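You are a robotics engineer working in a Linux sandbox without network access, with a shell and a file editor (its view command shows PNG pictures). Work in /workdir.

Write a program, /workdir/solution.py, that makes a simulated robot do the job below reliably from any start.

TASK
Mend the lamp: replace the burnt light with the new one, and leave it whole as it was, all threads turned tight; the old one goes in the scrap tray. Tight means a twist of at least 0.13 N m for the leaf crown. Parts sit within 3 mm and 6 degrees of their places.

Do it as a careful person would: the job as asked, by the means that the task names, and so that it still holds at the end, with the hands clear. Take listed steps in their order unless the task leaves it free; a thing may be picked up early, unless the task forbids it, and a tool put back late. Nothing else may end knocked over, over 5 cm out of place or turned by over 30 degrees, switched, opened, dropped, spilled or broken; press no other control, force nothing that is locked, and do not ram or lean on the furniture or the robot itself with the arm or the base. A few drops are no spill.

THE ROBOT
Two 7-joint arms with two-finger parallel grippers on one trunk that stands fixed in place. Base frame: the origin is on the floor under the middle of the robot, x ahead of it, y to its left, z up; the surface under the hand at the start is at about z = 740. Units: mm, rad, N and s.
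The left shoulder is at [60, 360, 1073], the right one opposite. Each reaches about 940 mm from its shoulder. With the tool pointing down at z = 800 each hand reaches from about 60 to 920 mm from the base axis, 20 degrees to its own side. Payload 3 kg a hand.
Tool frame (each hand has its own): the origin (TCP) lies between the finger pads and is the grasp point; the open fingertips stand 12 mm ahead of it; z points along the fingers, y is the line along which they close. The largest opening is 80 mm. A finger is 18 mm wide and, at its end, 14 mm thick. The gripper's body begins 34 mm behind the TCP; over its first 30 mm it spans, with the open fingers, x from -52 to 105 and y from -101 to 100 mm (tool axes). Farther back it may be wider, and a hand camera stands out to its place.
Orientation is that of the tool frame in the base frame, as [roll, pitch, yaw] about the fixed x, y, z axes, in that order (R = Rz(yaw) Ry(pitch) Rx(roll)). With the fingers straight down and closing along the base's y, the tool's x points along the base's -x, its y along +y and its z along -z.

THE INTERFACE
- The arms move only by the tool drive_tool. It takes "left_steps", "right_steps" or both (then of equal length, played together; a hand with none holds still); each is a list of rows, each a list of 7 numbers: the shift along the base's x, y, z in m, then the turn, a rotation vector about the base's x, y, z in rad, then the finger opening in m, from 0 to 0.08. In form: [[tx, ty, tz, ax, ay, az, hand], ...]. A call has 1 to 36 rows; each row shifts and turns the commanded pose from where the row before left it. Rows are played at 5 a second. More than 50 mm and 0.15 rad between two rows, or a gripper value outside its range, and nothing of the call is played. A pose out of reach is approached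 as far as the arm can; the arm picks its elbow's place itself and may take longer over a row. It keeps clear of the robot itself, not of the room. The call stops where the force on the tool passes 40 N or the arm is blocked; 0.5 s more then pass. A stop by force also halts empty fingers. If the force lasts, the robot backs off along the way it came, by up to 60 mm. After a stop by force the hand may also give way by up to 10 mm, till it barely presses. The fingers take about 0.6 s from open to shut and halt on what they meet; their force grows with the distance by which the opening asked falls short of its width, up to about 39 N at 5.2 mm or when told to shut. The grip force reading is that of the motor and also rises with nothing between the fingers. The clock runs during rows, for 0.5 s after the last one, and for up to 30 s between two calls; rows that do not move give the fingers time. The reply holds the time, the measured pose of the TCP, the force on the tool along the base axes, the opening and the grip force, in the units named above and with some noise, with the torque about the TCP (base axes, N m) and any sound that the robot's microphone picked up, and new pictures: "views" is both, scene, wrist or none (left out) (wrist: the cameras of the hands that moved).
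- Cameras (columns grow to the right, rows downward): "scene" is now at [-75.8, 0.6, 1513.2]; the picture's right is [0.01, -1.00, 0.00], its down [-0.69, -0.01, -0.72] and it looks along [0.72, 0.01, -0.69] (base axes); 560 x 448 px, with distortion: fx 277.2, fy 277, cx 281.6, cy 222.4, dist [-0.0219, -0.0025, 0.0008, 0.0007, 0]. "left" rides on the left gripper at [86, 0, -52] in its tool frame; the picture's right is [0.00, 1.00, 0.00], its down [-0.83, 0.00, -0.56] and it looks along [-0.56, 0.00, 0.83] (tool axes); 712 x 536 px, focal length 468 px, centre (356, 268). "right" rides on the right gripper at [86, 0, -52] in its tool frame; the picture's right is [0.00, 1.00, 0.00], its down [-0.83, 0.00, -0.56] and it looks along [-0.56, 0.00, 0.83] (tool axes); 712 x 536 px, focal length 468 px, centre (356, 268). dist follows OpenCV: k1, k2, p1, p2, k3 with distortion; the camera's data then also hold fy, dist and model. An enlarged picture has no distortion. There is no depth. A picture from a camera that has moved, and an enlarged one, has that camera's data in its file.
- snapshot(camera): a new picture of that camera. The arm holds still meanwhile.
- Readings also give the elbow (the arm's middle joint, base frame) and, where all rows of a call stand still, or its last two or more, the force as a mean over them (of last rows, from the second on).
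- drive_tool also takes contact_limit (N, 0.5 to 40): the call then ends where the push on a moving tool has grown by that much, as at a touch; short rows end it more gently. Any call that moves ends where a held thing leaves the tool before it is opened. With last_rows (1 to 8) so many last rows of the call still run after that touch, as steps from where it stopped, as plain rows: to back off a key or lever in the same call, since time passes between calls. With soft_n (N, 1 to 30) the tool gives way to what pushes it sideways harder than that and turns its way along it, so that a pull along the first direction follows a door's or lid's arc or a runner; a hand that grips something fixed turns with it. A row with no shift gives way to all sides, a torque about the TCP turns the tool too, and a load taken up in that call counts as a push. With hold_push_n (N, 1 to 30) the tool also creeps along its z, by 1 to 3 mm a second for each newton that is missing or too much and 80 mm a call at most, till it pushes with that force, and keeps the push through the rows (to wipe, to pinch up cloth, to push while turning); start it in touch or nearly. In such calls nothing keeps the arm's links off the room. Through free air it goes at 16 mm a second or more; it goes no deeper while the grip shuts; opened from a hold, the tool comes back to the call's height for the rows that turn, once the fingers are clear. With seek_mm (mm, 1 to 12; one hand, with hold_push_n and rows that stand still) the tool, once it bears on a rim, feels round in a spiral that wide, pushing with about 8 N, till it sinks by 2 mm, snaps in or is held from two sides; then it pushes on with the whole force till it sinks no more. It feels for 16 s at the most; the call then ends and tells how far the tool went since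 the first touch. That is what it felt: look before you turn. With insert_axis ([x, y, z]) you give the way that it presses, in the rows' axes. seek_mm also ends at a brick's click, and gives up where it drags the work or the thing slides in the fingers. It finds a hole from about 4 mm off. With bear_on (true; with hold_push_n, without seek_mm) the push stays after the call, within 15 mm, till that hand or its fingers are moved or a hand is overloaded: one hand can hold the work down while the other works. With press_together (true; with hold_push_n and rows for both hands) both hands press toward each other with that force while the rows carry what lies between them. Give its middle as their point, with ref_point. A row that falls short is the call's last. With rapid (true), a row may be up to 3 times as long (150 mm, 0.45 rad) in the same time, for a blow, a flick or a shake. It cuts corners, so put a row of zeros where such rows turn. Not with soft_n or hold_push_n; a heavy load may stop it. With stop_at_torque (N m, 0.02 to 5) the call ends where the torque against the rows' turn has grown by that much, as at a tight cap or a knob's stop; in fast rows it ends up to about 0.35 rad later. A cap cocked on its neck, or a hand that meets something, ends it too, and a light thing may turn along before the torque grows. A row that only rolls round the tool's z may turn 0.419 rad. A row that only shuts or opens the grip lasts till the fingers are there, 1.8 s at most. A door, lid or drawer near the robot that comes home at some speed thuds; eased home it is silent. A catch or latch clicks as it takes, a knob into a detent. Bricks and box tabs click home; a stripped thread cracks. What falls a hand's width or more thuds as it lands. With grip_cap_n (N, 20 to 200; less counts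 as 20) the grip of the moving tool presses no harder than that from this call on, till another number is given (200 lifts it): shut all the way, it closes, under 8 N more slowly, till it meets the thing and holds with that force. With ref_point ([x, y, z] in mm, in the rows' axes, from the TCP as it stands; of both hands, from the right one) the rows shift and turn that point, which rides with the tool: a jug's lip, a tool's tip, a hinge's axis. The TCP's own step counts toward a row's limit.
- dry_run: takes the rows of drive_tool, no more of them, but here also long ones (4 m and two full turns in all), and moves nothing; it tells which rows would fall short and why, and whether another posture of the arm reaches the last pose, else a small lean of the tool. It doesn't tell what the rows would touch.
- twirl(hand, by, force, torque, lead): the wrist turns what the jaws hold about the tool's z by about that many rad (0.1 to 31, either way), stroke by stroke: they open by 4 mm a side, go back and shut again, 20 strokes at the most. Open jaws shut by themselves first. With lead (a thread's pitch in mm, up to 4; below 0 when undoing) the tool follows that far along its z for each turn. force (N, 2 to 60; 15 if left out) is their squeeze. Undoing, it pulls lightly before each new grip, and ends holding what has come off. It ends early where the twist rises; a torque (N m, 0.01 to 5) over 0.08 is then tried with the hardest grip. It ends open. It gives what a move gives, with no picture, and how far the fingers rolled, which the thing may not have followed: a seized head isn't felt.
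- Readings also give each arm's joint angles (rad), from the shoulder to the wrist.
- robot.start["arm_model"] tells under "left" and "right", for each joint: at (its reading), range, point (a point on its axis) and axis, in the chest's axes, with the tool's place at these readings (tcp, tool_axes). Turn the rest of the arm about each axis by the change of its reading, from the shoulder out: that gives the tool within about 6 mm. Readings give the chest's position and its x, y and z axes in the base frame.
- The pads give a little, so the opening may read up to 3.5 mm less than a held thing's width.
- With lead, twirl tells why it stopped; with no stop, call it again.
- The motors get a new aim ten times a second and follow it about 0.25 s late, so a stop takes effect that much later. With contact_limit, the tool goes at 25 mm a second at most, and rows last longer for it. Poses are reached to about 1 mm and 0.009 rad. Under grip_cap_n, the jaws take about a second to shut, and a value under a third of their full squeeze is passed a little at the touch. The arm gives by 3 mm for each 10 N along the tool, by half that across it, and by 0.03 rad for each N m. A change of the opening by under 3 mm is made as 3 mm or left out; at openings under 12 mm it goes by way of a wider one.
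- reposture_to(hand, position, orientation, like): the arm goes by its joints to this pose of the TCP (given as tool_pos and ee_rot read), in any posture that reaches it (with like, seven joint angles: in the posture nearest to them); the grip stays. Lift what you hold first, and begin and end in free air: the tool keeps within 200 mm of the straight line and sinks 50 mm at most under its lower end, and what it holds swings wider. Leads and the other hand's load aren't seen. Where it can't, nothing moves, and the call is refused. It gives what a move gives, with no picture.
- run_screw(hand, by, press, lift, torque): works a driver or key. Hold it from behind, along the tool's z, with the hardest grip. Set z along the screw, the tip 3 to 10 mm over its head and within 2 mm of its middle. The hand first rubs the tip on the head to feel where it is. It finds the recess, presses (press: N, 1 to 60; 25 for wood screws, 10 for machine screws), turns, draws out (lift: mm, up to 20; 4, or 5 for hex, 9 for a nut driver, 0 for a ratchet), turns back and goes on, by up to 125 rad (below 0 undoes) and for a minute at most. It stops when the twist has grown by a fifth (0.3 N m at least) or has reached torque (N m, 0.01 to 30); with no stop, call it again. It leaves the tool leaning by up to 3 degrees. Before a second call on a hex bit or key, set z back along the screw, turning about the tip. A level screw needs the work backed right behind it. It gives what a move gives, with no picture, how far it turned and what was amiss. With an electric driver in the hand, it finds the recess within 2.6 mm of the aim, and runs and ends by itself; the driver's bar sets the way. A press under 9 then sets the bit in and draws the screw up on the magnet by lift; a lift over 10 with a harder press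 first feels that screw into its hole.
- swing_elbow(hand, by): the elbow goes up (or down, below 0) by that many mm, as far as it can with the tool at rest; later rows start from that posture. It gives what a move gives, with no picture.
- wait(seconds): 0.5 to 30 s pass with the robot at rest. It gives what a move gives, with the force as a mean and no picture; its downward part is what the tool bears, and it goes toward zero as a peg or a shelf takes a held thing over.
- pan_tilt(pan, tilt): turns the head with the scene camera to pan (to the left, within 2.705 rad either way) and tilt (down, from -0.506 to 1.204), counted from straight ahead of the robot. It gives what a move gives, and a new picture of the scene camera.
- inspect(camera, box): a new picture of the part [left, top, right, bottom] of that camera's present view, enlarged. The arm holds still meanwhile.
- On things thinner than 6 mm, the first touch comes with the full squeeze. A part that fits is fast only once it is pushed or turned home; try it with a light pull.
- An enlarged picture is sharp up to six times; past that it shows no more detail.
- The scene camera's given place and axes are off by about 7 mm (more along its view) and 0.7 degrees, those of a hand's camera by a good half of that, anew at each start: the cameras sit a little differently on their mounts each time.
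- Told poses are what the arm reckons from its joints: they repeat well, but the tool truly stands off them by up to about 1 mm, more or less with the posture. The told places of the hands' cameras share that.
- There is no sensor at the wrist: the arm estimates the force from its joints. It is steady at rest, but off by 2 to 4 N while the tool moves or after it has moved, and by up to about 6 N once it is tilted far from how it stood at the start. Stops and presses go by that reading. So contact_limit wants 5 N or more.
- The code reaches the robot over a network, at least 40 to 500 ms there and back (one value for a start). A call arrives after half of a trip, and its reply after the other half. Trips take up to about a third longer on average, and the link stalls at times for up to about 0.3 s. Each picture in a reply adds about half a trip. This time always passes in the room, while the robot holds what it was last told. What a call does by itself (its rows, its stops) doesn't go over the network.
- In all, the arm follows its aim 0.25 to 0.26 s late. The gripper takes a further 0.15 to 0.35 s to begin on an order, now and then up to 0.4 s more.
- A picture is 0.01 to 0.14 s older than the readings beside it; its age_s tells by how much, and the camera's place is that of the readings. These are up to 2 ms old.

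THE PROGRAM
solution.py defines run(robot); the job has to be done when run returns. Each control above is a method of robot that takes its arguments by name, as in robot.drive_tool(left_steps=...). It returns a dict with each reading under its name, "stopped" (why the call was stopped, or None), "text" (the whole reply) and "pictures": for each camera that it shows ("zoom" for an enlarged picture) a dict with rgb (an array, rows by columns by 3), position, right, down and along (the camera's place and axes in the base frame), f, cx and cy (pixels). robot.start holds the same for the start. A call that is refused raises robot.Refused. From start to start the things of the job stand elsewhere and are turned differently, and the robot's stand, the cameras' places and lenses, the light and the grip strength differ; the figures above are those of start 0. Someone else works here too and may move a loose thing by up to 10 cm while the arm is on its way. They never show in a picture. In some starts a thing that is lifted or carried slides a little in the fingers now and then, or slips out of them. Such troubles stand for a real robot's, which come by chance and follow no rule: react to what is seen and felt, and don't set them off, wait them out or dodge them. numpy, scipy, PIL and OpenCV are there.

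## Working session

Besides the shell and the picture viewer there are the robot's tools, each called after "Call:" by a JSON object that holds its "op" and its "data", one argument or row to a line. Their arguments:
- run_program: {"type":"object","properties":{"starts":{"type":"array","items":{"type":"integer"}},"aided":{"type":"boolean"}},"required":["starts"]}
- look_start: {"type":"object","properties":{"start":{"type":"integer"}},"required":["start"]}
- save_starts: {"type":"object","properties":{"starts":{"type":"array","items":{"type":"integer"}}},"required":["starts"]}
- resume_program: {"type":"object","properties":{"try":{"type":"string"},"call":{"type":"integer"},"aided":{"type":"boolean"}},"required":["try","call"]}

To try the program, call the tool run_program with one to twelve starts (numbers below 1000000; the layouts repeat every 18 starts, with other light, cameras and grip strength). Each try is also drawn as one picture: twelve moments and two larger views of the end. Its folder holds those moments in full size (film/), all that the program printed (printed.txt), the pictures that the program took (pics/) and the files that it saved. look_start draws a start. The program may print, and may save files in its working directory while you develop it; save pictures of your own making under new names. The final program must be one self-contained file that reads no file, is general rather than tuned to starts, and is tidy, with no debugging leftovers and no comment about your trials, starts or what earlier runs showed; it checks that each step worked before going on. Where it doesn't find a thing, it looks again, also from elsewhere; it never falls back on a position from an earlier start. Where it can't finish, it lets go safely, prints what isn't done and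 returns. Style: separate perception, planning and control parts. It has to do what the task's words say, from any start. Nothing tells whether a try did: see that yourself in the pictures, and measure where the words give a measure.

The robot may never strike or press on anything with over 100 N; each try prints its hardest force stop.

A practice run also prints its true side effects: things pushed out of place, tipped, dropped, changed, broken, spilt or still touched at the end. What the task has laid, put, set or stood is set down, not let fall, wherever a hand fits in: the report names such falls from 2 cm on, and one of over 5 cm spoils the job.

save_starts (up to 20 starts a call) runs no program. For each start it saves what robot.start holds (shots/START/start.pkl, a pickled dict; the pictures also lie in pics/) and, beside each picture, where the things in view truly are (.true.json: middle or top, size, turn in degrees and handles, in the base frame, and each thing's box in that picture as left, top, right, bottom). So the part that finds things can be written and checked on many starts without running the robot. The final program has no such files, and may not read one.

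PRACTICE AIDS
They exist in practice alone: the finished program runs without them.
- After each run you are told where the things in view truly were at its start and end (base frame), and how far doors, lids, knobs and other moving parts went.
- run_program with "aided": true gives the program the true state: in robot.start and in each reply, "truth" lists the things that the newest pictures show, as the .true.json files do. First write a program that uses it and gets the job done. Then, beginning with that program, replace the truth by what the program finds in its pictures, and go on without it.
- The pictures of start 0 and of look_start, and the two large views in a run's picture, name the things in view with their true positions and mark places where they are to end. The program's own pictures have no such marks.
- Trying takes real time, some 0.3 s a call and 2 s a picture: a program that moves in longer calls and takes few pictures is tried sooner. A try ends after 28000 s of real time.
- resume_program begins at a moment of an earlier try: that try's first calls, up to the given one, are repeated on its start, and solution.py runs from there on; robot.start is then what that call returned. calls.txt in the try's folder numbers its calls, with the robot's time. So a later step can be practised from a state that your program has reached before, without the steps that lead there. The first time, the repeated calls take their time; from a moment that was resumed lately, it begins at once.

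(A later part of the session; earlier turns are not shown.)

View /workdir/pics/m.png

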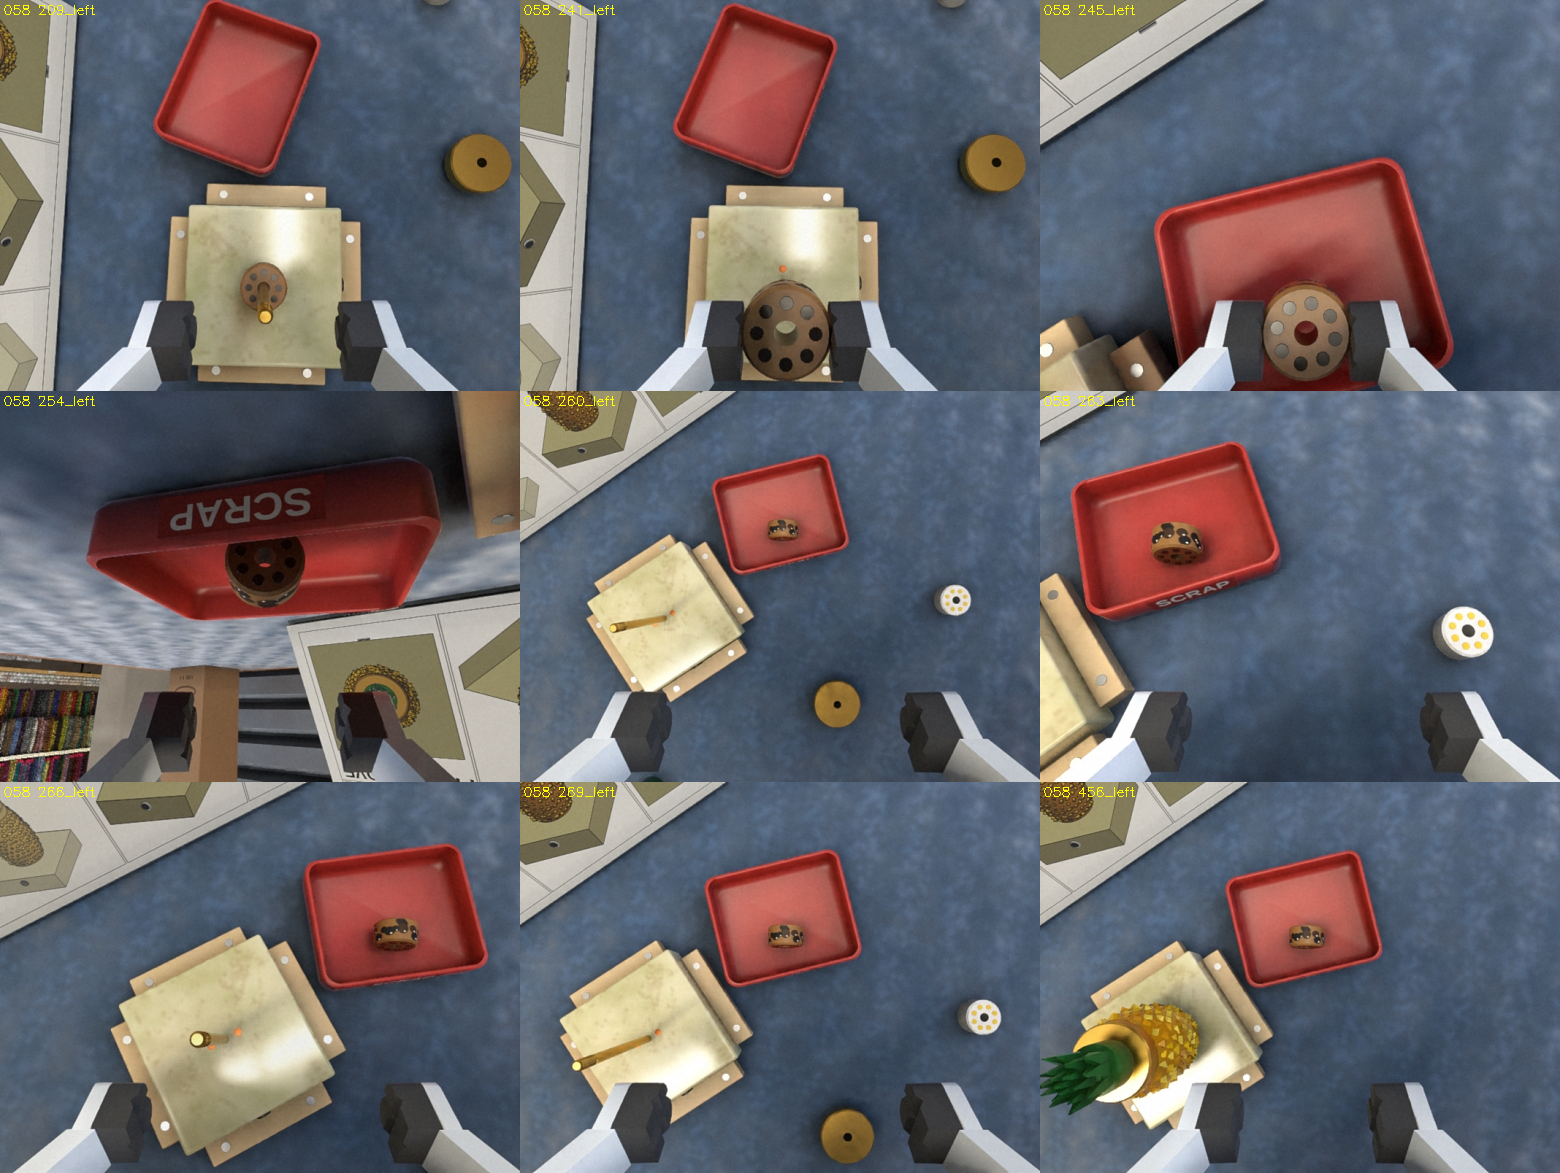

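```bash
cd /workdir && sed -n 120,134p src/p7*.py; grep -n "def " src/p2*.py src/p3*.py src/p4*.py | cut -c1-150; cat runs/058_start353/pics/245_left.json; cat runs/058_start353/pics/254_left.json; cat runs/058_start353/pics/241_left.json
```

```text
        return [View(picture, arm.mount, arm.balance) for picture in pictures]

    def look(self, arm):
        view = View(arm.picture(), arm.mount, arm.balance)
        view.known = self.world.parts | ({} if arm.load is None else {arm.load[0]: arm.held_pose})
        return view

    def look_in_hand(self, arm, resting=False):
        """See how the held part sits in the fingers now; the view that showed it."""
        part, view = arm.load[0], self.look(arm)
        pose = pose_in_hand(part, arm.held_pose, arm.tool, view, resting)
        if pose is not None:
            arm.load, view.known[part] = (part, arm.tool.inverse() @ pose), pose
        return view

src/p2_view.py:11:def sample(image, pixels):
src/p2_view.py:22:    def __init__(self, picture, mount=np.zeros(6), balance=np.ones(3)):
src/p2_view.py:35:    def depth(self, points):
src/p2_view.py:38:    def project(self, points):
src/p2_view.py:46:    def rays(self, pixels):
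src/p2_view.py:53:    def on_level(self, pixels, z):
src/p2_view.py:57:    def inside(self, pixels, margin=0):
src/p2_view.py:60:    def colours(self, pixels):
src/p2_view.py:64:    def shows(self, points, tint):
src/p2_view.py:69:    def with_picture(self, rgb, rough=False):
src/p2_view.py:75:    def knowing(self, known):
src/p2_view.py:80:    def above_fingers(self):
src/p2_view.py:83:    def silhouette(self, shape, others=(), smoothing=3):
src/p2_view.py:93:    def overlook(self, shape, pose):
src/p2_view.py:98:    def patch(self, shape, pose):
src/p2_view.py:106:    def grain(self):
src/p2_view.py:115:def level_grid(low, high, step, z):
src/p2_view.py:120:def has_tint(colours, tint):
src/p2_view.py:125:def white_balance(pictures):
src/p2_view.py:134:def mat_texture(view, grid):
src/p2_view.py:144:def match_mat(views, half=18, reach=24):
src/p2_view.py:168:def peak_offset(before, at, after):
src/p2_view.py:173:def fingertip_rows(views, tips):
src/p2_view.py:181:def calibrate_mount(pictures, tool, balance):
src/p2_view.py:191:    def views_for(unknown):
src/p2_view.py:194:    def misses(unknown, rows):
src/p2_view.py:197:        def spot(view, pixels):
src/p3_fit.py:10:def outline_in(view, shape, pose):
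src/p3_fit.py:22:def edges_in(view, shape, pose):
src/p3_fit.py:34:def distinct(pixels, normals, spacing):
src/p3_fit.py:40:def edge_match(shape, pose, views, shifts=np.zeros((1, 3))):
src/p3_fit.py:53:def nearest_edges(view, pixels, normals, reach):
src/p3_fit.py:66:def leeway(shifts, turns=(0, 0, 0), axes=np.eye(3)):
src/p3_fit.py:71:def refine(shape, pose, views, play):
src/p3_fit.py:93:def disc(reach, step, first=np.eye(3)[0], second=np.eye(3)[1]):
src/p3_fit.py:100:def best_fit(shape, guesses, shifts, views, play, tries=2):
src/p4_find.py:3:def looks_right(part, fit, views):
src/p4_find.py:15:def upside_down(part, pose):
src/p4_find.py:19:def find_again(part, pose, views):
src/p4_find.py:28:def shows_through(part, pose, view):
src/p4_find.py:36:def find_on_rod(part, rod, view):
src/p4_find.py:50:def light_is_covered(rod, view):
src/p4_find.py:58:def pose_in_hand(part, pose, tool, view, resting):
src/p4_find.py:78:def diodes_on_top(pose, views):
src/p4_find.py:87:def studs_upright(pose, views):
src/p4_find.py:95:    def yellowness(view, points):
src/p4_find.py:107:def peaks(grid, strength, least, apart, most):
src/p4_find.py:118:def tipped(part, spot, tilt, ways):
src/p4_find.py:124:def fits_near(part, spot, views, props):
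src/p4_find.py:139:def find_part(part, views, floor, others, grounds, least):
src/p4_find.py:170:def spot_lamp(view):
src/p4_find.py:181:def fit_block(block, guesses, reach, views):
src/p4_find.py:190:def find_foot(spot, views):
src/p4_find.py:194:def sight_foot(foot, view):
src/p4_find.py:203:def find_tray(view):
src/p4_find.py:212:def bare_mat(view, grid):
{"position": [820.3, -138.1, 897.1], "right": [-0.5482, -0.8364, 0.0016], "down": [-0.8298, 0.5436, -0.1264], "along": [0.1049, -0.0705, -0.992], "f": 467.7, "cx": 356.0, "cy": 268.0, "age_s": 0.025}{"position": [706.3, -64.4, 805.7], "right": [0.5443, 0.8389, 0.0004], "down": [0.2699, -0.1755, 0.9468], "along": [0.7943, -0.5152, -0.3219], "f": 467.7, "cx": 356.0, "cy": 268.0, "age_s": 0.053}{"position": [785.7, -16.9, 984.6], "right": [-0.9998, -0.0214, 0.0017], "down": [-0.0215, 0.9924, -0.1213], "along": [0.0009, -0.1213, -0.9926], "f": 467.7, "cx": 356.0, "cy": 268.0, "age_s": 0.053}
```

```bash
cd /workdir && cat dev/build.sh; cat dev/f.sh; ls dev; wc -l src/*.py
```

```text
#!/bin/bash
# build.sh [extra files...]: no args = clean final file; "dev" adds the logging wrapper
cd /workdir; cat src/p*.py > solution.py
if [ "$1" = dev ]; then shift; cat dev/wrap.py "$@" >> solution.py; fi
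python -m py_compile solution.py && wc -l solution.py; python -m pyflakes solution.py 2>/dev/null
#!/bin/bash
# f.sh run pattern before after [width] [max]: compact log excerpt (J=1 keeps joints)
echo "== $1"; grep -m${6:-1} -B$3 -A$4 -- "$2" /workdir/runs/$1/log.txt | grep -v "${SKIP:-views_of>travel\|views_of>look}" | sed -E 's/, /,/g; s/^ *//; s/ e \[[^]]*\]//; s/ Mz [-0-9.]*//; s/stops so far: [^|]*//; s/stopped in row/row/; s/ \((left|right) hand\)//; s/; the commanded[^Q]*//; s/(left|right) hand out of reach,approached as far as the arm can: row[ 0-9,]*/SHORT/; s/\(1 is at the shoulder\)//; s/another posture of the arm reaches the last pose/other posture/; s/(left|right) hand would fall short: row[ 0-9,]*//;'"$([ -z "$J" ] && echo 's/ Q \[.*//' || echo 's/(Q \[[^]]*\]).*/\1/')" | cut -c1-${5:-150}
a1.py
a2.py
build.sh
cov.pkl
drops.py
e1.py
e10.py
e11.py
e12.py
e13.py
e14.py
e15.py
e2.py
e3.py
e4.py
e5.py
e6.py
e7.py
e8.py
e9.py
ed.py
ends.py
f.sh
faketray.py
fk.py
flip.pkl
forces.py
forget.py
hand_base.pkl
hand_dist.pkl
hand_slide.pkl
joints.py
lg.sh
lib.py
lying.py
mk_cov.py
mk_hand.py
mk_r320.py
mk_seek.py
mk_studs.py
mont.py
mounts.pkl
pick.py
pocket.py
pocket_bad.pkl
pocket_show.py
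r320.py
r_hand.py
r_seek2.py
r_studs.py
r_studs2.py
real.pkl
right.py
rod.pkl
seek_a.pkl
shade.py
show.py
slide.py
slides.py
stats.py
studlib.py
studmap.pkl
studs.pkl
sw.py
t_259.py
t_259b.py
t_259c.py
t_327.py
t_ask.py
t_blind.py
t_cal.py
t_cal2.py
t_cal3.py
t_card.py
t_col.py
t_collar.py
t_cov.py
t_cov2.py
t_cov3.py
t_cov4.py
t_cov5.py
t_cr.py
t_dim.py
t_end.py
t_feel.py
t_find.py
t_flip.py
t_foot.py
t_h3.py
t_hand.py
t_hand2.py
t_lamp.py
t_map.py
t_map2.py
t_margin.py
t_miss.py
t_one.py
t_pair.py
t_plan.py
t_prof.py
t_pull.py
t_ref.py
t_rod.py
t_rod2.py
t_roll.py
t_seek.py
t_seek2.py
t_sh.py
t_sh2.py
t_sh3.py
t_sh4.py
t_sh5.py
t_slant.py
t_slips.py
t_st1.py
t_st2.py
t_st3.py
t_st4.py
t_st5.py
t_st6.py
t_st7.py
t_sweep.py
t_thr.py
t_two.py
t_untw.py
t_way.py
t_wrist.py
t_x.py
track.py
v5.py
w2.pkl
worlds.pkl
wrap.py
x1.py
x2.py
x3.py
x4.py
xlib.py
    84 src/p0_head.py
   144 src/p1_things.py
   209 src/p2_view.py
   109 src/p3_fit.py
   217 src/p4_find.py
   569 src/p5_plan.py
   215 src/p6_arm.py
   566 src/p7_job.py
  2113 total
```

```bash
cd /workdir && sed -n 1,105p src/p4_find.py; cat src/p3_fit.py
```

```text
def looks_right(part, fit, views):
    """Whether the edges and the colours in the pictures bear a fitted part out."""
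    for view in views:
        patch = view.patch(part, fit.pose)
        for other, pose in view.known.items():
            if other is not part and view.depth(pose.at(other.height / 2)) < view.depth(fit.pose.at(part.height / 2)) - 20:
                patch &= ~view.patch(other, pose)
        if patch.sum() < 100 or has_tint(view.rgb[patch] * view.balance, part.tint).mean() < 0.35:
            return False
    return fit.agreement > (0.27 if part in (SHADE, CROWN) else 0.36)


def upside_down(part, pose):
    return pose.turned(np.pi * pose.turn[:, 0], pose.at(part.height / 2))


def find_again(part, pose, views):
    """The part's pose if it still rests about where it was thought to, perhaps the other way round; else None."""
    play = leeway((5, 5, 0.3), (0.004,) * 3) if np.sin(pose.tilt) < 0.05 else leeway((5, 5, 1), (0.1,) * 3)
    fit, flipped = (best_fit(part, [guess], disc(10, 0.8), views, play) for guess in (pose, upside_down(part, pose)))
    if part in (DIFFUSER, COLLAR) and flipped.support > fit.support + 6:
        fit = flipped
    return fit.pose if looks_right(part, fit, views) else None


def shows_through(part, pose, view):
    """How much the picture bears out edges of known things that a part in that pose would hide."""
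    others = {other: where for other, where in view.known.items() if other is not part}
    bare, covered = (sum(edge_match(other, where, [view.knowing(known)])[0][0] for other, where in others.items())
                     for known in (others, others | {part: pose}))
    return bare - covered


def find_on_rod(part, rod, view):
    """The pose of a part that sits at any height on the rod or hangs askew on its tip, or None."""
    hollow, upright = part in (DIFFUSER, SHADE), standing(rod.place, part.seat)
    rises = np.arange(0, ROD_TOP - part.seat + 1)[:, None, None] * UP
    shifts = disc(4.3 if hollow else 2.2, 0.7) + rises
    fit = best_fit(part, [upright], shifts.reshape(-1, 3), [view], leeway((2, 2, 2), (0.005, 0.005, 0)))
    if fit.agreement < 0.55:
        guesses = [upright.turned(tilt, upright.place) for tilt in disc(0.56, 0.135)]
        shifts = disc(12, 2) + rises[-round(part.height) - 3::2]
        askew = best_fit(part, guesses, shifts.reshape(-1, 3), [view], leeway((3, 3, 3), (0.08, 0.08, 0)), 4)
        fit = askew if askew.agreement > max(fit.agreement + 0.1, 0.55) else fit
    return fit.pose if looks_right(part, fit, [view]) and fit.support > shows_through(part, fit.pose, view) else None


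def light_is_covered(rod, view):
    """Whether, past the lifted shade, the diffuser is seen down on the foot with none of the burnt light showing."""
    diffuser = best_fit(DIFFUSER, [rod], disc(2.2, 0.7), [view], leeway((0.5, 0.5, 0.2)))
    shade = cv2.dilate(view.patch(SHADE, view.known[SHADE]).astype(np.uint8), np.ones((15, 15))) > 0
    burnt = has_tint(view.rgb[view.patch(BURNT_LIGHT, rod) & ~shade] * view.balance, BURNT_LIGHT.tint)
    return diffuser.support > 17 and burnt.sum() <= 0.15 * burnt.size


def pose_in_hand(part, pose, tool, view, resting):
    """The pose of a held part, or None if it isn't there.

    One picture tells little of depth, so the plainest story that fits it is taken: a part that still rests has
    at most been pushed sideways, and a lifted one has stayed put, or else has slid down and turned between the pads.
    """
    across = unit(np.cross(tool.turn[:, 1], UP))
    play = partial(leeway, axes=np.stack([across, tool.turn[:, 1], UP], 1))
    views = [view, view.silhouette(part, smoothing=21)] if part is SHADE else [view]
    turned = [pose.turned(angle * tool.turn[:, 1], tool.place) for angle in np.linspace(-0.48, 0.48, 17)]
    put = play((1, 0.3, 0.1), (0.002,) * 3) if resting else play((0.1, 0.3, 0.7), (0.003, 0.006, 0.003))
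    slides = np.arange(-np.clip(part.height - 19, 14, 26), 8, 0.5)[:, None] * UP
    stories = [(1.0, [pose], np.zeros((1, 3)), put),
               (1.5 if resting else 1.15, turned, slides, play((0.2, 0.5, 3), (0.01, 0.04, 0.01))),
               (1.5 if resting else 1.25, turned, disc(14, 1.0, across, UP), play((3, 1, 3), (0.01, 0.05, 0.01)))]
    fits = [(best_fit(part, guesses, shifts, views, give, min(len(guesses), 4)), doubt) for doubt, guesses, shifts, give in stories]
    fit, _ = max(fits, key=lambda entry: (entry[0].support + 100) / entry[1])
    return fit.pose if looks_right(part, fit, [view]) else None


def diodes_on_top(pose, views):
    """The pose of the new light, turned over if need be, so that the face with the eight diodes is its top."""
    sides = [(face, view) for face in (pose, upside_down(NEW_LIGHT, pose)) for view in views]
    face, view = max(sides, key=lambda side: side[0].axis @ unit(side[1].position - side[0].place))
    angles = np.linspace(0, 2 * np.pi, 64, endpoint=False)
    blue = view.colours(view.project(face.outward(LED_RING * heading(angles[None]) + NEW_LIGHT.height * UP)))[0, :, 2]
    return face if abs(blue @ np.exp(8j * angles)) > 0.035 * blue.sum() else upside_down(NEW_LIGHT, face)


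def studs_upright(pose, views):
    """The pose of the shade, turned over if need be: only the order of its yellow studs tells its ends apart."""
    pattern = np.array([[mark == "#" for mark in row] for row in STUDS[::-1]])
    heights = np.linspace(4, SHADE.height - 4, len(pattern))
    radii, around = SHADE.radius_at(heights) - 0.7, heading(np.linspace(0, 2 * np.pi, pattern.shape[1], endpoint=False))
    wall = pose.outward(radii[:, None, None] * around + heights[:, None, None] * UP)
    normals = unit(around - np.gradient(radii, heights)[:, None, None] * UP) @ pose.turn.T

    def yellowness(view, points):
        facing = np.maximum((normals * unit(view.position - points)).sum(-1), 0) * view.shows(points, SHADE.tint) + 1e-9
        colours = sum(view.colours(view.project(points + along * pose.axis)) + 4 for along in (-1, 0, 1))
        hue = colours[..., 1] / colours[..., 0]
        return facing * (hue - np.average(hue, weights=facing))

    seen = [sum(yellowness(view, wall + along * pose.axis) for view in views) for along in (-2, 0, 2)]
    upright, flipped = (max((np.roll(rows, spin, 1) * seen).sum((1, 2)).max() for spin in range(len(around)))
                        for rows in (pattern, pattern[::-1, ::-1]))
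    return pose if upright >= flipped else upside_down(SHADE, pose)



@dataclass
class Fit:
    pose: Pose
    support: float      # grows with the length of edge that the pictures bear out
    agreement: float    # the share of its edges that they bear out


def outline_in(view, shape, pose):
    """Points around a shape's silhouette, and its directions there (in the shape's own frame)."""
    pixels = view.project(pose.outward(shape.skin))
    hull = cv2.convexHull(pixels.astype(np.float32), returnPoints=False)[:, 0]
    hull = np.append(hull, hull[0])
    lengths = np.linalg.norm(np.diff(pixels[hull], axis=0), axis=1) * max(view.depth(pose.place), 1.0) / view.focal[0]
    around = np.append(0, np.cumsum(lengths))
    steps = np.arange(0.5, min(around[-1], 400), 1.6)
    points = np.stack([np.interp(steps, around, values) for values in shape.skin[hull].T], -1)
    return points, unit(np.diff(shape.skin[hull], axis=0))[np.searchsorted(around, steps) - 1]


def edges_in(view, shape, pose):
    """A shape's edge points in the room, with their pixels and the edge normals there."""
    points, directions = outline_in(view, shape, pose) if view.rough else shape.edges(pose.inward(view.position))
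    points, directions = pose.outward(points), directions @ pose.turn.T
    for other, where in view.known.items():
        if other is not shape and np.hypot(*(where.place - pose.place)[:2]) < 120:
            seen = ~other.hides(where.inward(points), where.inward(view.position))
            points, directions = points[seen], directions[seen]
    pixels = view.project(points)
    return points, pixels, unit(view.project(points + 0.1 * directions) - pixels)[:, ::-1] * [1, -1]


def distinct(pixels, normals, spacing):
    """Which edge points don't fall on an earlier stretch of edge, so that no edge of a picture counts twice."""
    across, along = (abs(pixels @ ways.T - (pixels * ways).sum(1)) for ways in (normals, normals[:, ::-1] * [1, -1]))
    return ~np.tril((across < 3) & (along < spacing / 2), -3).any(1)


def edge_match(shape, pose, views, shifts=np.zeros((1, 3))):
    """How the pictures' edges follow the shape's, for each shift: the support and the agreement of a Fit."""
    total, count = 0.0, 0
    for view in views:
        points, pixels, normals = edges_in(view, shape, pose)
        counted = distinct(pixels, normals, 1.8 * view.focal[0] / np.maximum(view.depth(points), 1.0))
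        pixels, normals = view.project(points[counted] + shifts[:, None]), normals[counted]
        wanted = np.stack([normals[:, 0] ** 2 - normals[:, 1] ** 2, 2 * normals[:, 0] * normals[:, 1]], -1)
        seen = view.inside(pixels)
        total, count = total + ((sample(view.grain, pixels) * wanted).sum(2) * seen).sum(1), count + seen.sum(1)
    return total - 0.2 * count, total / np.maximum(count, 25)


def nearest_edges(view, pixels, normals, reach):
    """For each pixel, how far along its normal the picture has an edge, and how clear that is (0 to 1)."""
    steps = np.arange(-reach - 1.5, reach + 1.6, 0.5)
    line = pixels[:, None] + steps[:, None] * normals[:, None]
    along = (normals[:, ::-1] * [1, -1])[:, None]
    colours = sum(view.colours(line + k * along) for k in (-1.5, -0.5, 0.5, 1.5)) / 4
    slope = np.linalg.norm(colours[:, 4:] + colours[:, 3:-1] - colours[:, 1:-3] - colours[:, :-4], axis=-1) / 3
    before, at, after, steps = slope[:, :-2], slope[:, 1:-1], slope[:, 2:], steps[3:-3]
    clear = (at >= before) * (at >= after) * at ** 2 / (at ** 2 + 36.0)
    best = np.arange(len(at)), (clear * at ** 0.3 * np.exp(-(steps / reach) ** 2)).argmax(1)
    return steps[best[1]] + peak_offset(before[best], at[best], after[best]), clear[best] * view.inside(pixels, 4)


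def leeway(shifts, turns=(0, 0, 0), axes=np.eye(3)):
    """How far a fit may move a pose along and about three axes: a row of shift and turn for each."""
    return np.kron(np.eye(2), axes.T) * np.concatenate([shifts, turns])[:, None]


def refine(shape, pose, views, play):
    """The pose near the given one at which the shape's edges lie on those in the pictures."""
    moved = np.zeros(len(play))
    for reach in (6, 4, 3, 2, 2):
        pivot, slopes, misses, weights = pose.at(shape.height / 2), [], [], []
        for view in views:
            points, pixels, normals = edges_in(view, shape, pose)
            miss, clear = nearest_edges(view, pixels, normals, reach)
            motion = play[:, None, :3] + np.cross(play[:, None, 3:], points - pivot)
            slopes.append(((view.project(points + 0.01 * motion) - pixels) * normals).sum(-1).T / 0.01)
            misses.append(miss)
            weights.append(clear)
        slopes, misses, weights = map(np.concatenate, (slopes, misses, weights))
        step = np.zeros(len(play))
        for scale in (reach, reach / 2, reach / 4, reach / 4):
            trust = weights / (1 + ((misses - slopes @ step) / scale) ** 2)
            step = np.linalg.solve(slopes.T * trust @ slopes + np.eye(len(play)), slopes.T * trust @ misses - moved)
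        moved += step
        pose = pose.turned(step @ play[:, 3:], pivot).shifted(step @ play[:, :3])
    return pose


def disc(reach, step, first=np.eye(3)[0], second=np.eye(3)[1]):
    """Shifts that cover a disc in the plane of two directions."""
    ticks = step * np.arange(-(reach // step), reach // step + 1)
    grid = np.stack(np.meshgrid(ticks, ticks), -1).reshape(-1, 2)
    return grid[np.hypot(*grid.T) <= reach] @ np.array([first, second])


def best_fit(shape, guesses, shifts, views, play, tries=2):
    """The best fit that starts from one of the guesses, moved by one of the shifts."""
    scores = np.array([edge_match(shape, guess, views, shifts)[0] for guess in guesses])
    fits = []
    for _ in range(tries):
        guess, shift = np.unravel_index(scores.argmax(), scores.shape)
        scores[guess, np.linalg.norm(shifts - shifts[shift], axis=1) < 4] = -np.inf
        pose = refine(shape, guesses[guess].shifted(shifts[shift]), views, play)
        fits.append(Fit(pose, *np.ravel(edge_match(shape, pose, views))))
    return max(fits, key=lambda fit: fit.support)
```

```bash
cd /workdir && cat src/p0_head.py src/p1_things.py; sed -n 1,133p src/p2_view.py
```

```text
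"""Mend the pineapple lamp: take it apart, swap the ring light, rebuild it and tighten the crown.

The file has four parts: what is known of the things, perception (pictures to poses), planning
(poses to hand postures and paths) and control (the robot calls and the job itself).
Lengths are in mm, angles in rad, forces in N, all in the base frame unless said otherwise.
"""
import copy
import itertools
from contextlib import suppress
from dataclasses import dataclass, field
from functools import cached_property, lru_cache, partial

import cv2
import numpy as np
from scipy.optimize import least_squares
from scipy.spatial.transform import Rotation

UP = np.array([0.0, 0.0, 1.0])
TABLE_Z = 740.0
FOOT_TOP = 768.0
ROD_TOP = 859.0


def unit(vectors):
    return vectors / np.maximum(np.linalg.norm(vectors, axis=-1, keepdims=True), 1e-9)


def turn_by(vector):
    return Rotation.from_rotvec(vector).as_matrix()


def heading(angle):
    return np.stack([np.cos(angle), np.sin(angle), np.zeros_like(angle)], -1)


def wrapped(angle):
    return (angle + np.pi) % (2 * np.pi) - np.pi


def swing(start, end):
    """The least turn that takes one direction to another, as a rotation vector."""
    cross = np.cross(start, end)
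    return unit(cross) * np.arctan2(np.linalg.norm(cross), start @ end)


@dataclass(frozen=True, eq=False)
class Pose:
    """A frame in the room. A thing's frame lies in the middle of its underside, with z toward its top."""
    place: np.ndarray
    turn: np.ndarray = field(default_factory=lambda: np.eye(3))

    @property
    def axis(self):
        return self.turn[:, 2]

    @property
    def tilt(self):
        return np.arccos(np.clip(self.axis[2], -1, 1))

    def at(self, height):
        return self.place + height * self.axis

    def outward(self, points):
        return points @ self.turn.T + self.place

    def inward(self, points):
        return (points - self.place) @ self.turn

    def __matmul__(self, inner):
        return Pose(self.outward(inner.place), self.turn @ inner.turn)

    def inverse(self):
        return Pose(self.inward(np.zeros(3)), self.turn.T)

    def shifted(self, shift):
        return Pose(self.place + shift, self.turn)

    def turned(self, vector, pivot):
        turn = turn_by(vector)
        return Pose(pivot + turn @ (self.place - pivot), turn @ self.turn)


def standing(xy, z, yaw=0.0):
    return Pose(np.array([xy[0], xy[1], z], float), turn_by(yaw * UP))


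# ======================================================================================
# The things
# ======================================================================================

@dataclass(frozen=True, eq=False)
class Round:
    """A turned shape. Its corners are (height, radius) pairs."""
    name: str
    outline: tuple      # corners of the outer wall, from the bottom up
    bore: tuple         # corners of the inner wall
    rims: tuple         # the circles that show as edges in a picture
    smooth: tuple       # the (low, high) stretch of the outer wall whose sides show as clean edges
    tint: tuple = ()    # its colours, as ranges of red / green, blue / green and green
    seat: float = FOOT_TOP      # the height of its underside in the whole lamp

    @property
    def height(self):
        return self.outline[-1][0]

    @property
    def radius(self):
        return max(radius for _, radius in self.outline)

    def radius_at(self, height):
        return np.interp(height, *zip(*self.outline))

    @cached_property
    def skin(self):
        """Points all over its outer wall."""
        heights = np.linspace(0, self.height, int(self.height / 9) + 2)
        ring = heading(np.linspace(0, 2 * np.pi, int(self.radius) + 2, endpoint=False))
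        return (self.radius_at(heights)[:, None, None] * ring + heights[:, None, None] * UP).reshape(-1, 3)

    def distance(self, points):
        """About how far points (in its own frame) are outside it."""
        beside = np.hypot(points[..., 0], points[..., 1]) - self.radius
        return np.maximum(beside, abs(points[..., 2] - self.height / 2) - self.height / 2)

    def hides(self, points, eye, slack=0.2):
        """Which points its material hides from an eye (all in its own frame)."""
        toward, span = unit(eye - points), np.hypot(self.height / 2, self.radius)
        nearest = ((self.height / 2 * UP - points) * toward).sum(-1)
        sight = points + np.maximum(nearest + np.arange(-span, span, 0.8)[:, None], 0.4)[..., None] * toward
        radius, height = np.hypot(sight[..., 0], sight[..., 1]), sight[..., 2]
        return ((height > slack) & (height < self.height - slack) & (radius < self.radius_at(height) - slack)
                & (radius > np.interp(height, *zip(*self.bore)) + slack)).any(0)

    def edges(self, eye):
        """Points on the edges that an eye sees, and the edges' directions (all in its own frame)."""
        points, directions = [], []
        for height, radius in self.rims:
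            angles = np.linspace(0, 2 * np.pi, int(18 + 2.5 * radius), endpoint=False)
            points.append(radius * heading(angles) + height * UP)
            directions.append(heading(angles + np.pi / 2))
        for side in (-1, 1):
            heights = np.arange(self.smooth[0] + 1.0, self.smooth[1], 1.6)
            radii = self.radius_at(heights)
            slopes = self.radius_at(heights + 0.5) - self.radius_at(heights - 0.5)
            cosines = (radii + slopes * (eye[2] - heights)) / max(np.hypot(*eye[:2]), 1e-6)
            outward = heading(np.arctan2(eye[1], eye[0]) + side * np.arccos(np.clip(cosines, -1, 1)))
            grazed = np.abs(cosines) < 0.9
            points.append((radii[:, None] * outward + heights[:, None] * UP)[grazed])
            directions.append((slopes[:, None] * outward + UP)[grazed])
        points, directions = np.concatenate(points), np.concatenate(directions)
        apparent = np.linalg.norm(np.cross(unit(directions), unit(eye - points)), axis=1)
        seen = np.diff(np.floor(np.cumsum(apparent)), prepend=0) > 0      # evenly spaced as the eye sees them
        seen[seen] = ~self.hides(points[seen], eye)
        return points[seen], directions[seen]


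@dataclass(frozen=True, eq=False)
class Block:
    """A box, known in pictures by the outline of its top."""
    name: str
    half: tuple
    height: float
    corner: float
    tint: tuple

    @cached_property
    def skin(self):
        """Its corners."""
        return np.array(list(itertools.product((-1, 1), (-1, 1), (0, 1)))) * (*self.half, self.height)

    def covers(self, points, margin=0.0):
        """Which points (in its own frame) lie over or under it."""
        return (np.abs(points[..., :2]) <= np.add(self.half, margin)).all(-1)

    def edges(self, eye=None):
        points, directions = [], []
        for along, side in itertools.product((0, 1), (-1, 1)):
            direction, outward = np.eye(3)[along], side * np.eye(3)[1 - along]
            steps = np.linspace(-1, 1, 24)[:, None] * (self.half[along] - self.corner)
            points.append(steps * direction + self.half[1 - along] * outward + self.height * UP)
            directions.append(np.tile(direction, (24, 1)))
        return np.concatenate(points), np.concatenate(directions)


MAT_TINT = ((0.66, 0.97), (1.1, 1.5), (20, 220))
WHITE = ((0.83, 1.08), (0.89, 1.12), (85, 400))
LIGHT = dict(outline=((0, 14), (14, 14), (15, 13)), bore=((0, 3.6), (15, 3.6)),
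             rims=((14, 14), (15, 13), (15, 3.6), (0, 14), (0, 3.7)), smooth=(0, 14))
NEW_LIGHT = Round("new light", **LIGHT, tint=WHITE)
BURNT_LIGHT = Round("burnt light", **LIGHT, tint=((1.12, 1.65), (0.35, 0.88), (25, 170)))
DIFFUSER = Round("frosted diffuser", outline=((0, 17.3), (58.5, 17.3), (61, 15.5)),
                 bore=((0, 15), (58, 15), (58.1, 3.7), (61, 3.7)),
                 rims=((58.5, 17.3), (61, 15.5), (61, 3.7), (0, 17.3), (0, 15)), smooth=(0, 58),
                 tint=WHITE)
SHADE = Round("citrine shade",
              outline=((0, 21.7), (8, 25.8), (16, 27.3), (32, 28.6), (40, 28.6), (56, 27.1), (64, 25.4), (72, 21.7)),
              bore=((0, 19.4), (72, 19.4)), rims=((72, 21.7), (72, 19.4), (0, 21.7), (0, 19.4)), smooth=(0, 0),
              tint=((0.98, 2.0), (0.0, 0.66), (18, 400)))
COLLAR = Round("brass collar", outline=((0, 16), (2, 17.5), (4.9, 17.5), (5, 21.3), (13, 21.3), (14, 20.6)),
               bore=((0, 4.8), (1.5, 3.6), (14, 3.6)), rims=((14, 20.6), (14, 3.6), (5, 21.3), (4.9, 17.5), (0, 16), (0, 4.8)),
               smooth=(5, 13), tint=((0.85, 1.7), (0.15, 1.06), (20, 400)), seat=835.0)
CROWN = Round("leaf crown", outline=((0, 12.9), (13.6, 12.9), (14, 10.5), (32, 11.5), (45, 2)),
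              bore=((0, 3), (12, 3), (12.1, -1), (45, -1)), rims=((0, 12.9), (13.6, 12.9), (0, 3.5)), smooth=(0, 13),
              tint=((0.0, 0.68), (0.0, 0.92), (14, 200)), seat=849.0)
ROD = Round("rod", outline=((0, 3), (90, 3), (91, 2.1)), bore=((0, -1), (91, -1)), rims=((91, 2.1),), smooth=(0, 0))
FOOT = Block("lamp foot", half=(50, 50), height=26.0, corner=5, tint=((0.85, 1.12), (0.6, 1.06), (90, 400)))
TRAY = Block("scrap tray", half=(55, 45), height=22.0, corner=12, tint=((1.6, 6.0), (0.75, 1.35), (10, 160)))
CLEAT = Block("cleat", half=(7, 43), height=14.0, corner=0, tint=())
CLEAT_PLACES = [standing(58 * heading(way), 0, way) for way in np.arange(4) * np.pi / 2]      # in the foot's frame
STACK = (DIFFUSER, SHADE, COLLAR, CROWN)        # what goes on the rod after the light, in that order
TRAY_FLOOR = 744.0
LEAFLET_SLOPE = 0.5     # how far the leaflet leans back, at least, for each mm of its height
LED_RING = 8.8
THREAD_PITCH = 1.0
THREAD_LENGTH = 4.0

# The shade's wall unrolled, from the top row down, with "#" where its studs are yellow and not orange.
STUDS = (".................#..##.........#..##.............##........##.............##.###",
         "##.###.....#..##.....###..#.###.###........##..#...##.#..........###...###......",
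         ".......................##..##.....##..##.....###....##..#......##.....##......##",
         "...##.........###.#..............##.#..##..###........##.###.##.....###.###.....",
         ".....##........................##.###.....#..##..#.............##..........#....",
         "...##..##..#......##..##.#...##..#..##..#..........#..##..#...#...#..#...#..##..",
         "..#.........##......#..##.........##..##..#...#..#..##..#...#..........#...#....",
         "....#......#...#.....##.....###.....##.............#..##.........#...#..........",
         "###..##..##.....###............##..#..##....####.##..#.............##..#..##..##",
         "##.###.##.##...#..###...............##.###.....##..#......##.##..##......#......",
         "........##...#.............######.....##.....##.###.....##.....###.......####...")


# ======================================================================================
# Perception
# ======================================================================================

FINGERS_ROW = 380       # the hand's own fingers show below this row of its camera's picture
FINGERTIPS = np.array([[8.0, -45.0, 10.4], [8.0, 45.0, 10.4]])      # on their edges, in the open hand's frame


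def sample(image, pixels):
    """The image's values at a table of pixels."""
    if not pixels.size:
        return np.zeros(pixels.shape[:2] + image.shape[2:])
    return cv2.remap(image, np.nan_to_num(pixels).astype(np.float32), None, cv2.INTER_LINEAR,
                     borderMode=cv2.BORDER_REPLICATE)


class View:
    """A picture with its camera: where points of the room fall in it, and the other way round."""

    def __init__(self, picture, mount=np.zeros(6), balance=np.ones(3)):
        self.rgb, self.balance = picture["rgb"], balance
        self.told = Pose(np.array(picture["position"], float),
                         np.array([picture["right"], picture["down"], picture["along"]], float).T)
        self.position = self.told.outward(mount[:3])
        self.axes = turn_by(mount[3:]) @ self.told.turn.T
        self.focal = np.array([picture["f"], picture.get("fy", picture["f"])], float)
        self.centre = np.array([picture["cx"], picture["cy"]], float) - 0.5
        self.radial = np.asarray(picture.get("dist", (0, 0)), float)[:2]
        self.size = np.array(self.rgb.shape[1::-1])
        self.known = {}         # round things, with their poses, that may hide others
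        self.rough = False      # whether it shows no more than a silhouette

    def depth(self, points):
        return (points - self.position) @ self.axes[2]

    def project(self, points):
        local = (points - self.position) @ self.axes.T
        flat = local[..., :2] / np.maximum(local[..., 2:], 1.0)
        if self.radial.any():
            square = np.minimum((flat ** 2).sum(-1, keepdims=True), 3.0)
            flat = flat * (1 + self.radial[0] * square + self.radial[1] * square ** 2)
        return flat * self.focal + self.centre

    def rays(self, pixels):
        flat = bent = (np.asarray(pixels, float) - self.centre) / self.focal
        for _ in range(4 * bool(self.radial.any())):
            square = (flat ** 2).sum(-1, keepdims=True)
            flat = bent / (1 + self.radial[0] * square + self.radial[1] * square ** 2)
        return np.concatenate([flat, np.ones_like(flat[..., :1])], -1) @ self.axes

    def on_level(self, pixels, z):
        rays = self.rays(pixels)
        return self.position + rays * ((z - self.position[2]) / np.minimum(rays[..., 2], -1e-3))[..., None]

    def inside(self, pixels, margin=0):
        return ((pixels >= margin) & (pixels <= self.size - 1 - margin)).all(-1)

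    def colours(self, pixels):
        """The white-balanced colours at the pixels."""
        return sample(self.rgb, pixels) * self.balance.astype(np.float32)

    def shows(self, points, tint):
        """Which points of a table of points are seen in that tint."""
        pixels = self.project(points)
        return self.inside(pixels) & has_tint(self.colours(pixels), tint)

    def with_picture(self, rgb, rough=False):
        view = copy.copy(self)
        view.rgb, view.size, view.rough = rgb, np.array(rgb.shape[1::-1]), rough
        view.__dict__.pop("grain", None)
        return view

    def knowing(self, known):
        view = copy.copy(self)
        view.known = known
        return view

    def above_fingers(self):
        return self.with_picture(self.rgb[:FINGERS_ROW])

    def silhouette(self, shape, others=(), smoothing=3):
        """The same view, showing only a soft mask of what has the shape's tint and is none of the others."""
        mask = has_tint(cv2.blur(self.rgb, (3, 3)) * self.balance, shape.tint).astype(np.uint8)
        for patch in itertools.starmap(self.patch, others):
            if mask[patch].sum() > 0.1 * patch.sum():
                mask[patch] = 0
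        mask = cv2.medianBlur(cv2.morphologyEx(mask, cv2.MORPH_OPEN, np.ones((3, 3))), smoothing)
        cv2.drawContours(mask, cv2.findContours(mask, cv2.RETR_EXTERNAL, cv2.CHAIN_APPROX_SIMPLE)[0], -1, 1, cv2.FILLED)
        return self.with_picture(np.dstack([cv2.GaussianBlur(100 * mask.astype(np.float32), (0, 0), 2.0)] * 3), rough=True)

    def overlook(self, shape, pose):
        """Count the outline of a known thing as no edge."""
        outline = cv2.morphologyEx(self.patch(shape, pose).astype(np.uint8), cv2.MORPH_GRADIENT, np.ones((9, 9)))
        self.grain[outline > 0] = 0

    def patch(self, shape, pose):
        """The mask of the pixels that a thing covers."""
        points, mask = pose.outward(shape.skin), np.zeros(self.rgb.shape[:2], np.uint8)
        if self.depth(points).min() > 20:
            cv2.fillConvexPoly(mask, cv2.convexHull(self.project(points).round().astype(np.int32)), 1)
        return mask > 0

    @cached_property
    def grain(self):
        """For each pixel, the way that an edge runs there (as a doubled angle), from 0 to 1 long."""
        smooth = cv2.GaussianBlur(self.rgb.astype(np.float32), (0, 0), 1.0)
        across, down = (cv2.Sobel(smooth, cv2.CV_32F, k, 1 - k, scale=0.125) for k in (1, 0))
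        sums = np.dstack([(across ** 2 - down ** 2).sum(2), 2 * (across * down).sum(2), (across ** 2 + down ** 2).sum(2)])
        sums = cv2.GaussianBlur(sums, (0, 0), 0.8)
        return sums[..., :2] / (sums[..., 2:] + 25.0)


def level_grid(low, high, step, z):
    xs, ys = (np.arange(a, b, step) for a, b in zip(low, high))
    return np.stack([*np.meshgrid(xs, ys, indexing="ij"), np.full((len(xs), len(ys)), z)], -1)


def has_tint(colours, tint):
    red, green, blue = np.moveaxis(colours + 4.0, -1, 0)
    return np.all([(low <= value) & (value <= high) for value, (low, high) in zip((red / green, blue / green, green), tint)], 0)


def white_balance(pictures):
    """The gains that give the mat, which fills most of the table, its usual colour."""
    grid, colours = level_grid((450, -250), (850, 450), 8, TABLE_Z), []
    for view in map(View, pictures):
        pixels = view.project(grid)
        colours.append(view.colours(pixels)[view.inside(pixels)])
    return np.array([80, 98, 120]) / np.median(np.concatenate(colours), 0)
```

```bash
cd /workdir && cat dev/mk_hand.py; echo -----; cat dev/r_hand.py; echo ----; cat dev/lib.py | head -60; echo ----; cat dev/wrap.py; grep -n -A22 "^def placements" src/p5_plan.py
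```

```text
# collect logged in-hand views with truth into dev/hand.pkl
from lib import *
C=[]
for f in sorted(glob.glob(f'runs/{sys.argv[1]}/log.pkl')):
    run=f.split('/')[1]
    for i,e in enumerate(pickle.load(open(f,'rb'))):
        if 'look_in_hand' in e['tag'] and e['load'] and truth(e,e['load'][0]):
            C.append(dict(e,run=run,i=i,truth=truth(e,e['load'][0])))
pickle.dump(C,open('dev/hand.pkl','wb')); print(len(C))
-----
import pickle,sys,collections
R=pickle.load(open(f'/workdir/dev/hand_{sys.argv[1]}.pkl','rb')); bad=lambda x: x[0]>4 or x[1]>5
T=collections.defaultdict(collections.Counter)
for r in R:
    r['res']=('b' if bad(r['before']) else 'g')+('N' if r['after'] is None else 'b' if bad(r['after']) else 'g'); T[r['part']][r['res']]+=1
for p,t in T.items(): print(p,dict(sorted(t.items())))
for r in R:
    if r['res'] in sys.argv[2:]: print(r['k'],r['run'].replace('_start',':'),r['i'],r['part'].split()[1],'rest'*r['rest'],r['before'],r['after'],*r['fits'])
----
import sys,glob,time,pickle,os
os.environ['OMP_NUM_THREADS']=os.environ['OPENBLAS_NUM_THREADS']='1'
sys.path.insert(0,'/workdir/dev'); os.chdir('/workdir')
from show import load
from mont import mont
for _f in sorted(glob.glob('src/p*.py')): exec(compile(open(_f).read(),_f,'exec'))
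np.set_printoptions(suppress=True,precision=2,linewidth=200)
MOUNTS=pickle.load(open('dev/mounts.pkl','rb'))
BY={s.name:s for s in (NEW_LIGHT,BURNT_LIGHT,DIFFUSER,SHADE,COLLAR,CROWN,FOOT,TRAY)}
def truth(e,name):
    for t in e['truth'] or []:
        if t['name']==name and 'centre' in t: return t
def frames(pat):
    for f in sorted(glob.glob(f'runs/{pat}/log.pkl')):
        run=f.split('/')[1]; L=load(run)
        if run not in MOUNTS:
            MOUNTS[run]=calibrate_mount([e['pic'] for e in L if e['side']=='left' and e['tag'] in('start','cal')],np.ones(3)); pickle.dump(MOUNTS,open('dev/mounts.pkl','wb'))
        bal=white_balance([e['pic'] for e in L if e['side']=='left' and e['tag'] in('start','cal')])
        for i,e in enumerate(L):
            if e['side']=='left':
                e['run'],e['i']=run,i; e['view']=View(e['pic'],MOUNTS[run] if MOUNTS[run] is not None else np.zeros(6),bal); yield e
def crop(view,items,text='',size=320,half=None):
    pts=[edges_in(view,s,p)[1] for s,p in items]; a=np.concatenate(pts); c=(a.min(0)+a.max(0))/2; h=half or max(40,np.ptp(a,axis=0).max()*0.6)
    k=size/2/h; im=cv2.warpAffine(np.ascontiguousarray(view.rgb[...,::-1]),np.array([[k,0,size/2-k*c[0]],[0,k,size/2-k*c[1]]]),(size,size),flags=cv2.INTER_CUBIC)
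    for q in (a-c)*k+size/2: cv2.circle(im,tuple(int(v) for v in np.round(q*16)),14,(255,0,255),-1,cv2.LINE_AA,4)
    cv2.putText(im,text,(3,13),0,0.42,(0,255,255),1,cv2.LINE_AA); return im
def shots(pat):
    for f in sorted(glob.glob(f'runs/{pat}/log.pkl')):
        run=f.split('/')[1]
        for i,e in enumerate(load(run)):
            if e['side']!='scene' and e['mount'] is not None:
                e['run'],e['i']=run,i; e['view']=v=View(e['pic'],e['mount'],e['balance']); e['tool']=Pose(e['p'],e['R'])
                e['parts']={BY[k]:Pose(*p) for k,p in e['parts'].items()}; v.known=dict(e['parts'])
                for k in('foot','tray'): e[k]=e[k] and Pose(*e[k])
                if e['load']: e['load']=(BY[e['load'][0]],Pose(*e['load'][1])); v.known[e['load'][0]]=e['tool']@e['load'][1]
                yield e
def true_pose(e,part):
    t=truth(e,part.name); return t and standing(t['centre'],t['foot_top_z'][0])
def world_of(run):
    L=load(run); k=[i for i,e in enumerate(L) if e['foot']][0]; e=[x for x in L[k:] if x['side']==L[k-1]['side'] and x['mount'] is not None][0]; W=World(); W.foot=Pose(*e['foot']); W.tray=Pose(*e['tray'])
    vs=[View(x['pic'],balance=white_balance([x['pic']])) if x['side']=='scene' else View(x['pic'],e['mount'],e['balance']) for x in L[:k]]
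    W.bare=np.any([bare_mat(v.above_fingers() if i else v,W.grid) for i,v in enumerate(vs)],0); W.map_table(W.bare); W.views=vs; return W
----


# ---- development logging (not part of the final file) ----
import pickle as _pickle, time as _time, inspect as _inspect, traceback as _tb, builtins as _bi
_LOG=[]; _F=open('log.txt','w'); _TR={}; _JOB=[]
def _w(*a): _bi.print(*a,file=_F,flush=True)
_SAID=[]
def print(*a):
    _w('PRINT',*a); _SAID.append(a)
    if _SAID.count(a)<3: _bi.print(f"{_JOB[0].link.readings['clock']:.0f}",*[str(x).replace('setback: the ','')[:50] for x in a],end='; ')
_SKIP=('tool_pos','ee_rot','wrist_force','moment','finger_gap','grip_force','joint angles','elbow','chest','head pan','clock','joints allow','mean force')
def _stack():
    out=[]; f=_inspect.currentframe()
    while f:
        n=f.f_code.co_name
        if n[0] not in '_<' and n not in('run','insist','drive','first','call','inner','picture') and f.f_globals is globals(): out.append(n)
        f=f.f_back
    return out[::-1]
_N=[0]; _call=Link.call
def _logged(self,control,**kw):
    r=_call(self,control,**kw); _N[0]+=1; st=_stack()
    for t in r.get('truth') or []:
        if 'centre' in t: _TR[t['name']]=t
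    side=kw.get('hand') or kw.get('camera') or ('left' if 'left_steps' in kw else 'right' if 'right_steps' in kw else 'scene')
    if control=='dry_run':
        if 'fall short' in r['text']: _w('   DRY',side,r['text'][:260].replace('\n',' '))
    elif control in('snapshot','pan_tilt'):
        pic=dict(r['pictures'][side]); pic['rgb']=cv2.imencode('.png',pic['rgb'])[1]
        a=[a for a in (_JOB[0].worker,_JOB[0].helper) if a.side==side or side=='scene'][0]; P=lambda p:None if p is None else (p.place,p.turn); W=_JOB[0].world
        _LOG.append(dict(tag=' '.join(st),side=side,pic=pic,p=a.tool.place,R=a.tool.turn,gap=a.gap,truth=r.get('truth'),mount=a.mount,balance=a.balance,
            load=a.load and (a.load[0].name,P(a.load[1])),parts={k.name:P(v) for k,v in W.parts.items()},foot=P(W.foot),tray=P(W.tray),call=_N[0]))
        _w(f'#{_N[0]} PIC {len(_LOG)-1}','>'.join(st))
    else:
        a=[a for a in (_JOB[0].worker,_JOB[0].helper) if a.side==side][0]; S=side; R=a.tool.turn
        extra=[l[:100+100*('reach' in l)] for l in r['text'].split('\n') if not any(k in l.split(':')[0] for k in _SKIP)]
        rows=np.array(kw.get(S+'_steps',[[0]*7])); miss=a.tool.place-a.aim.place-rows[:,:3].sum(0)*1000
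        _w(f"#{_N[0]} {r['clock']:.0f} {S[0]} {'>'.join([s for s in st if s not in('move','follow')][-2:])}",np.round(a.tool.place,1).tolist(),round(np.arctan2(R[0,1],-R[1,1]),2),round(np.arctan2(R[2,0],-R[2,2]),3),
           'e',np.round(miss,1).tolist(),'F',r[S+'_wrist_force'],'Mz',r[S+'_moment'][2],'g',r[S+'_finger_gap'],' | '.join(extra).replace('the force on the tool changed by as much as was asked','TOUCH')[:300],'Q',r[S+'_joint angles'],r[S+'_elbow'])
    return r
Link.call=_logged
def _fmt(shape,p):
    if not p: return 'None'
    s=f"{np.round(p.place,1).tolist()} tilt {np.degrees(p.tilt):.1f}"; t=_TR.get({'lamp foot':'marble lamp foot'}.get(shape.name,shape.name))
    if t: s+=f"  ERR {np.round(p.at(shape.height/2)-t['centre'],1).tolist()[:2]} z {t['foot_top_z'][0]} tilt {t['tilt']}"
    return s
def _spy(name,shape=None):
    f=globals()[name]
    def inner(*a,**k):
        t0=_time.process_time(); _AG.clear(); r=f(*a,**k); s=shape or a[0]
        _w('     SEE',name,s.name,_fmt(s,r),'ag',_AG[-1:],f'{_time.process_time()-t0:.1f}s'); return r
    globals()[name]=inner
_AG=[]; _lr=looks_right
def looks_right(part,fit,views): _AG.append(round(float(fit.agreement),2)); return _lr(part,fit,views)
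for _n in('find_again','find_on_rod','pose_in_hand','find_part'): _spy(_n)
_spy('sight_foot',FOOT); _spy('find_foot',FOOT); _spy('find_tray',TRAY)
_routes=routes; _NR=[0]
def routes(reach,start,goal,gap,cloud,load):
    yield from _routes(reach,start,goal,gap,cloud,load)
    _NR[0]+=1; _pickle.dump((reach.sign,start,goal,gap,cloud,load and (load[0].name,load[1].place,load[1].turn)),open(f'noway{_NR[0]}.pkl','wb'))
_init=Job.__init__
def _i(self,robot): _JOB[:]=[self]; _init(self,robot)
Job.__init__=_i
_run=run
def run(robot):
    try: _run(robot)
    except Exception: _w(_tb.format_exc()); _bi.print(_tb.format_exc()[-100:])
    finally: _pickle.dump(_LOG,open('log.pkl','wb'))
478:def placements(reach, part, in_hand, spots, cloud):
479-    """Free postures that set a held part down on one of the spots, as upright and as straight ahead as can be.
480-
481-    It is never laid with its top away from the arm, as no grip would right it from there.
482-    """
483-    for (_, lean), spin, spot in itertools.product(rests(part, in_hand), (0, 0.3, -0.3, 0.7, 1.4, np.pi, 2.2, 4.6), spots):
484-        azimuth = reach.radial(spot) + reach.sign * (spin + np.pi * (lean < -0.2))
485-        posture = carrying(in_hand, azimuth, lean, part.height / 2 * UP, spot)
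486-        pose = tool_pose(posture) @ in_hand
487-        lowest = min(pose.outward(part.skin)[:, 2].min(), posture[2] - hand_depth(lean) - 1.1)
488-        posture = reach.unwound(moved(posture, (spot[2] - lowest) * UP))
489-        if (pose.axis @ heading(reach.radial(spot)) < 0.4 and reach.allows(posture, 8) and reach.allows(moved(posture, 50 * UP))
490-                and reach.clearance(posture, opening_for(part), cloud) > 1):
491-            yield posture
492-
493-
494-def parking_spots(world, part, reaches, near, reserved):
495-    """Roomy spots on the bare mat, in easy reach of those arms and, if can be, out of the way of later work."""
496-    spots = world.grid[::3, ::3][world.room[::3, ::3] > 60]
497-    room = np.min(world.rooms(spots, part) + [reach.leeway(spots) for reach in reaches], 0)
498-    costs = np.linalg.norm((spots - near)[:, :2], axis=1) - 12 * np.minimum(room, 65)
499-    sites = [world.rod, world.tray, *(pose for other, pose in world.parts.items() if other not in STACK)]
500-    reserved = reserved + [(reaches[-1], posture_at(site.place + 16 * UP, reaches[-1].radial(site.place), 0.65)) for site in sites]
```

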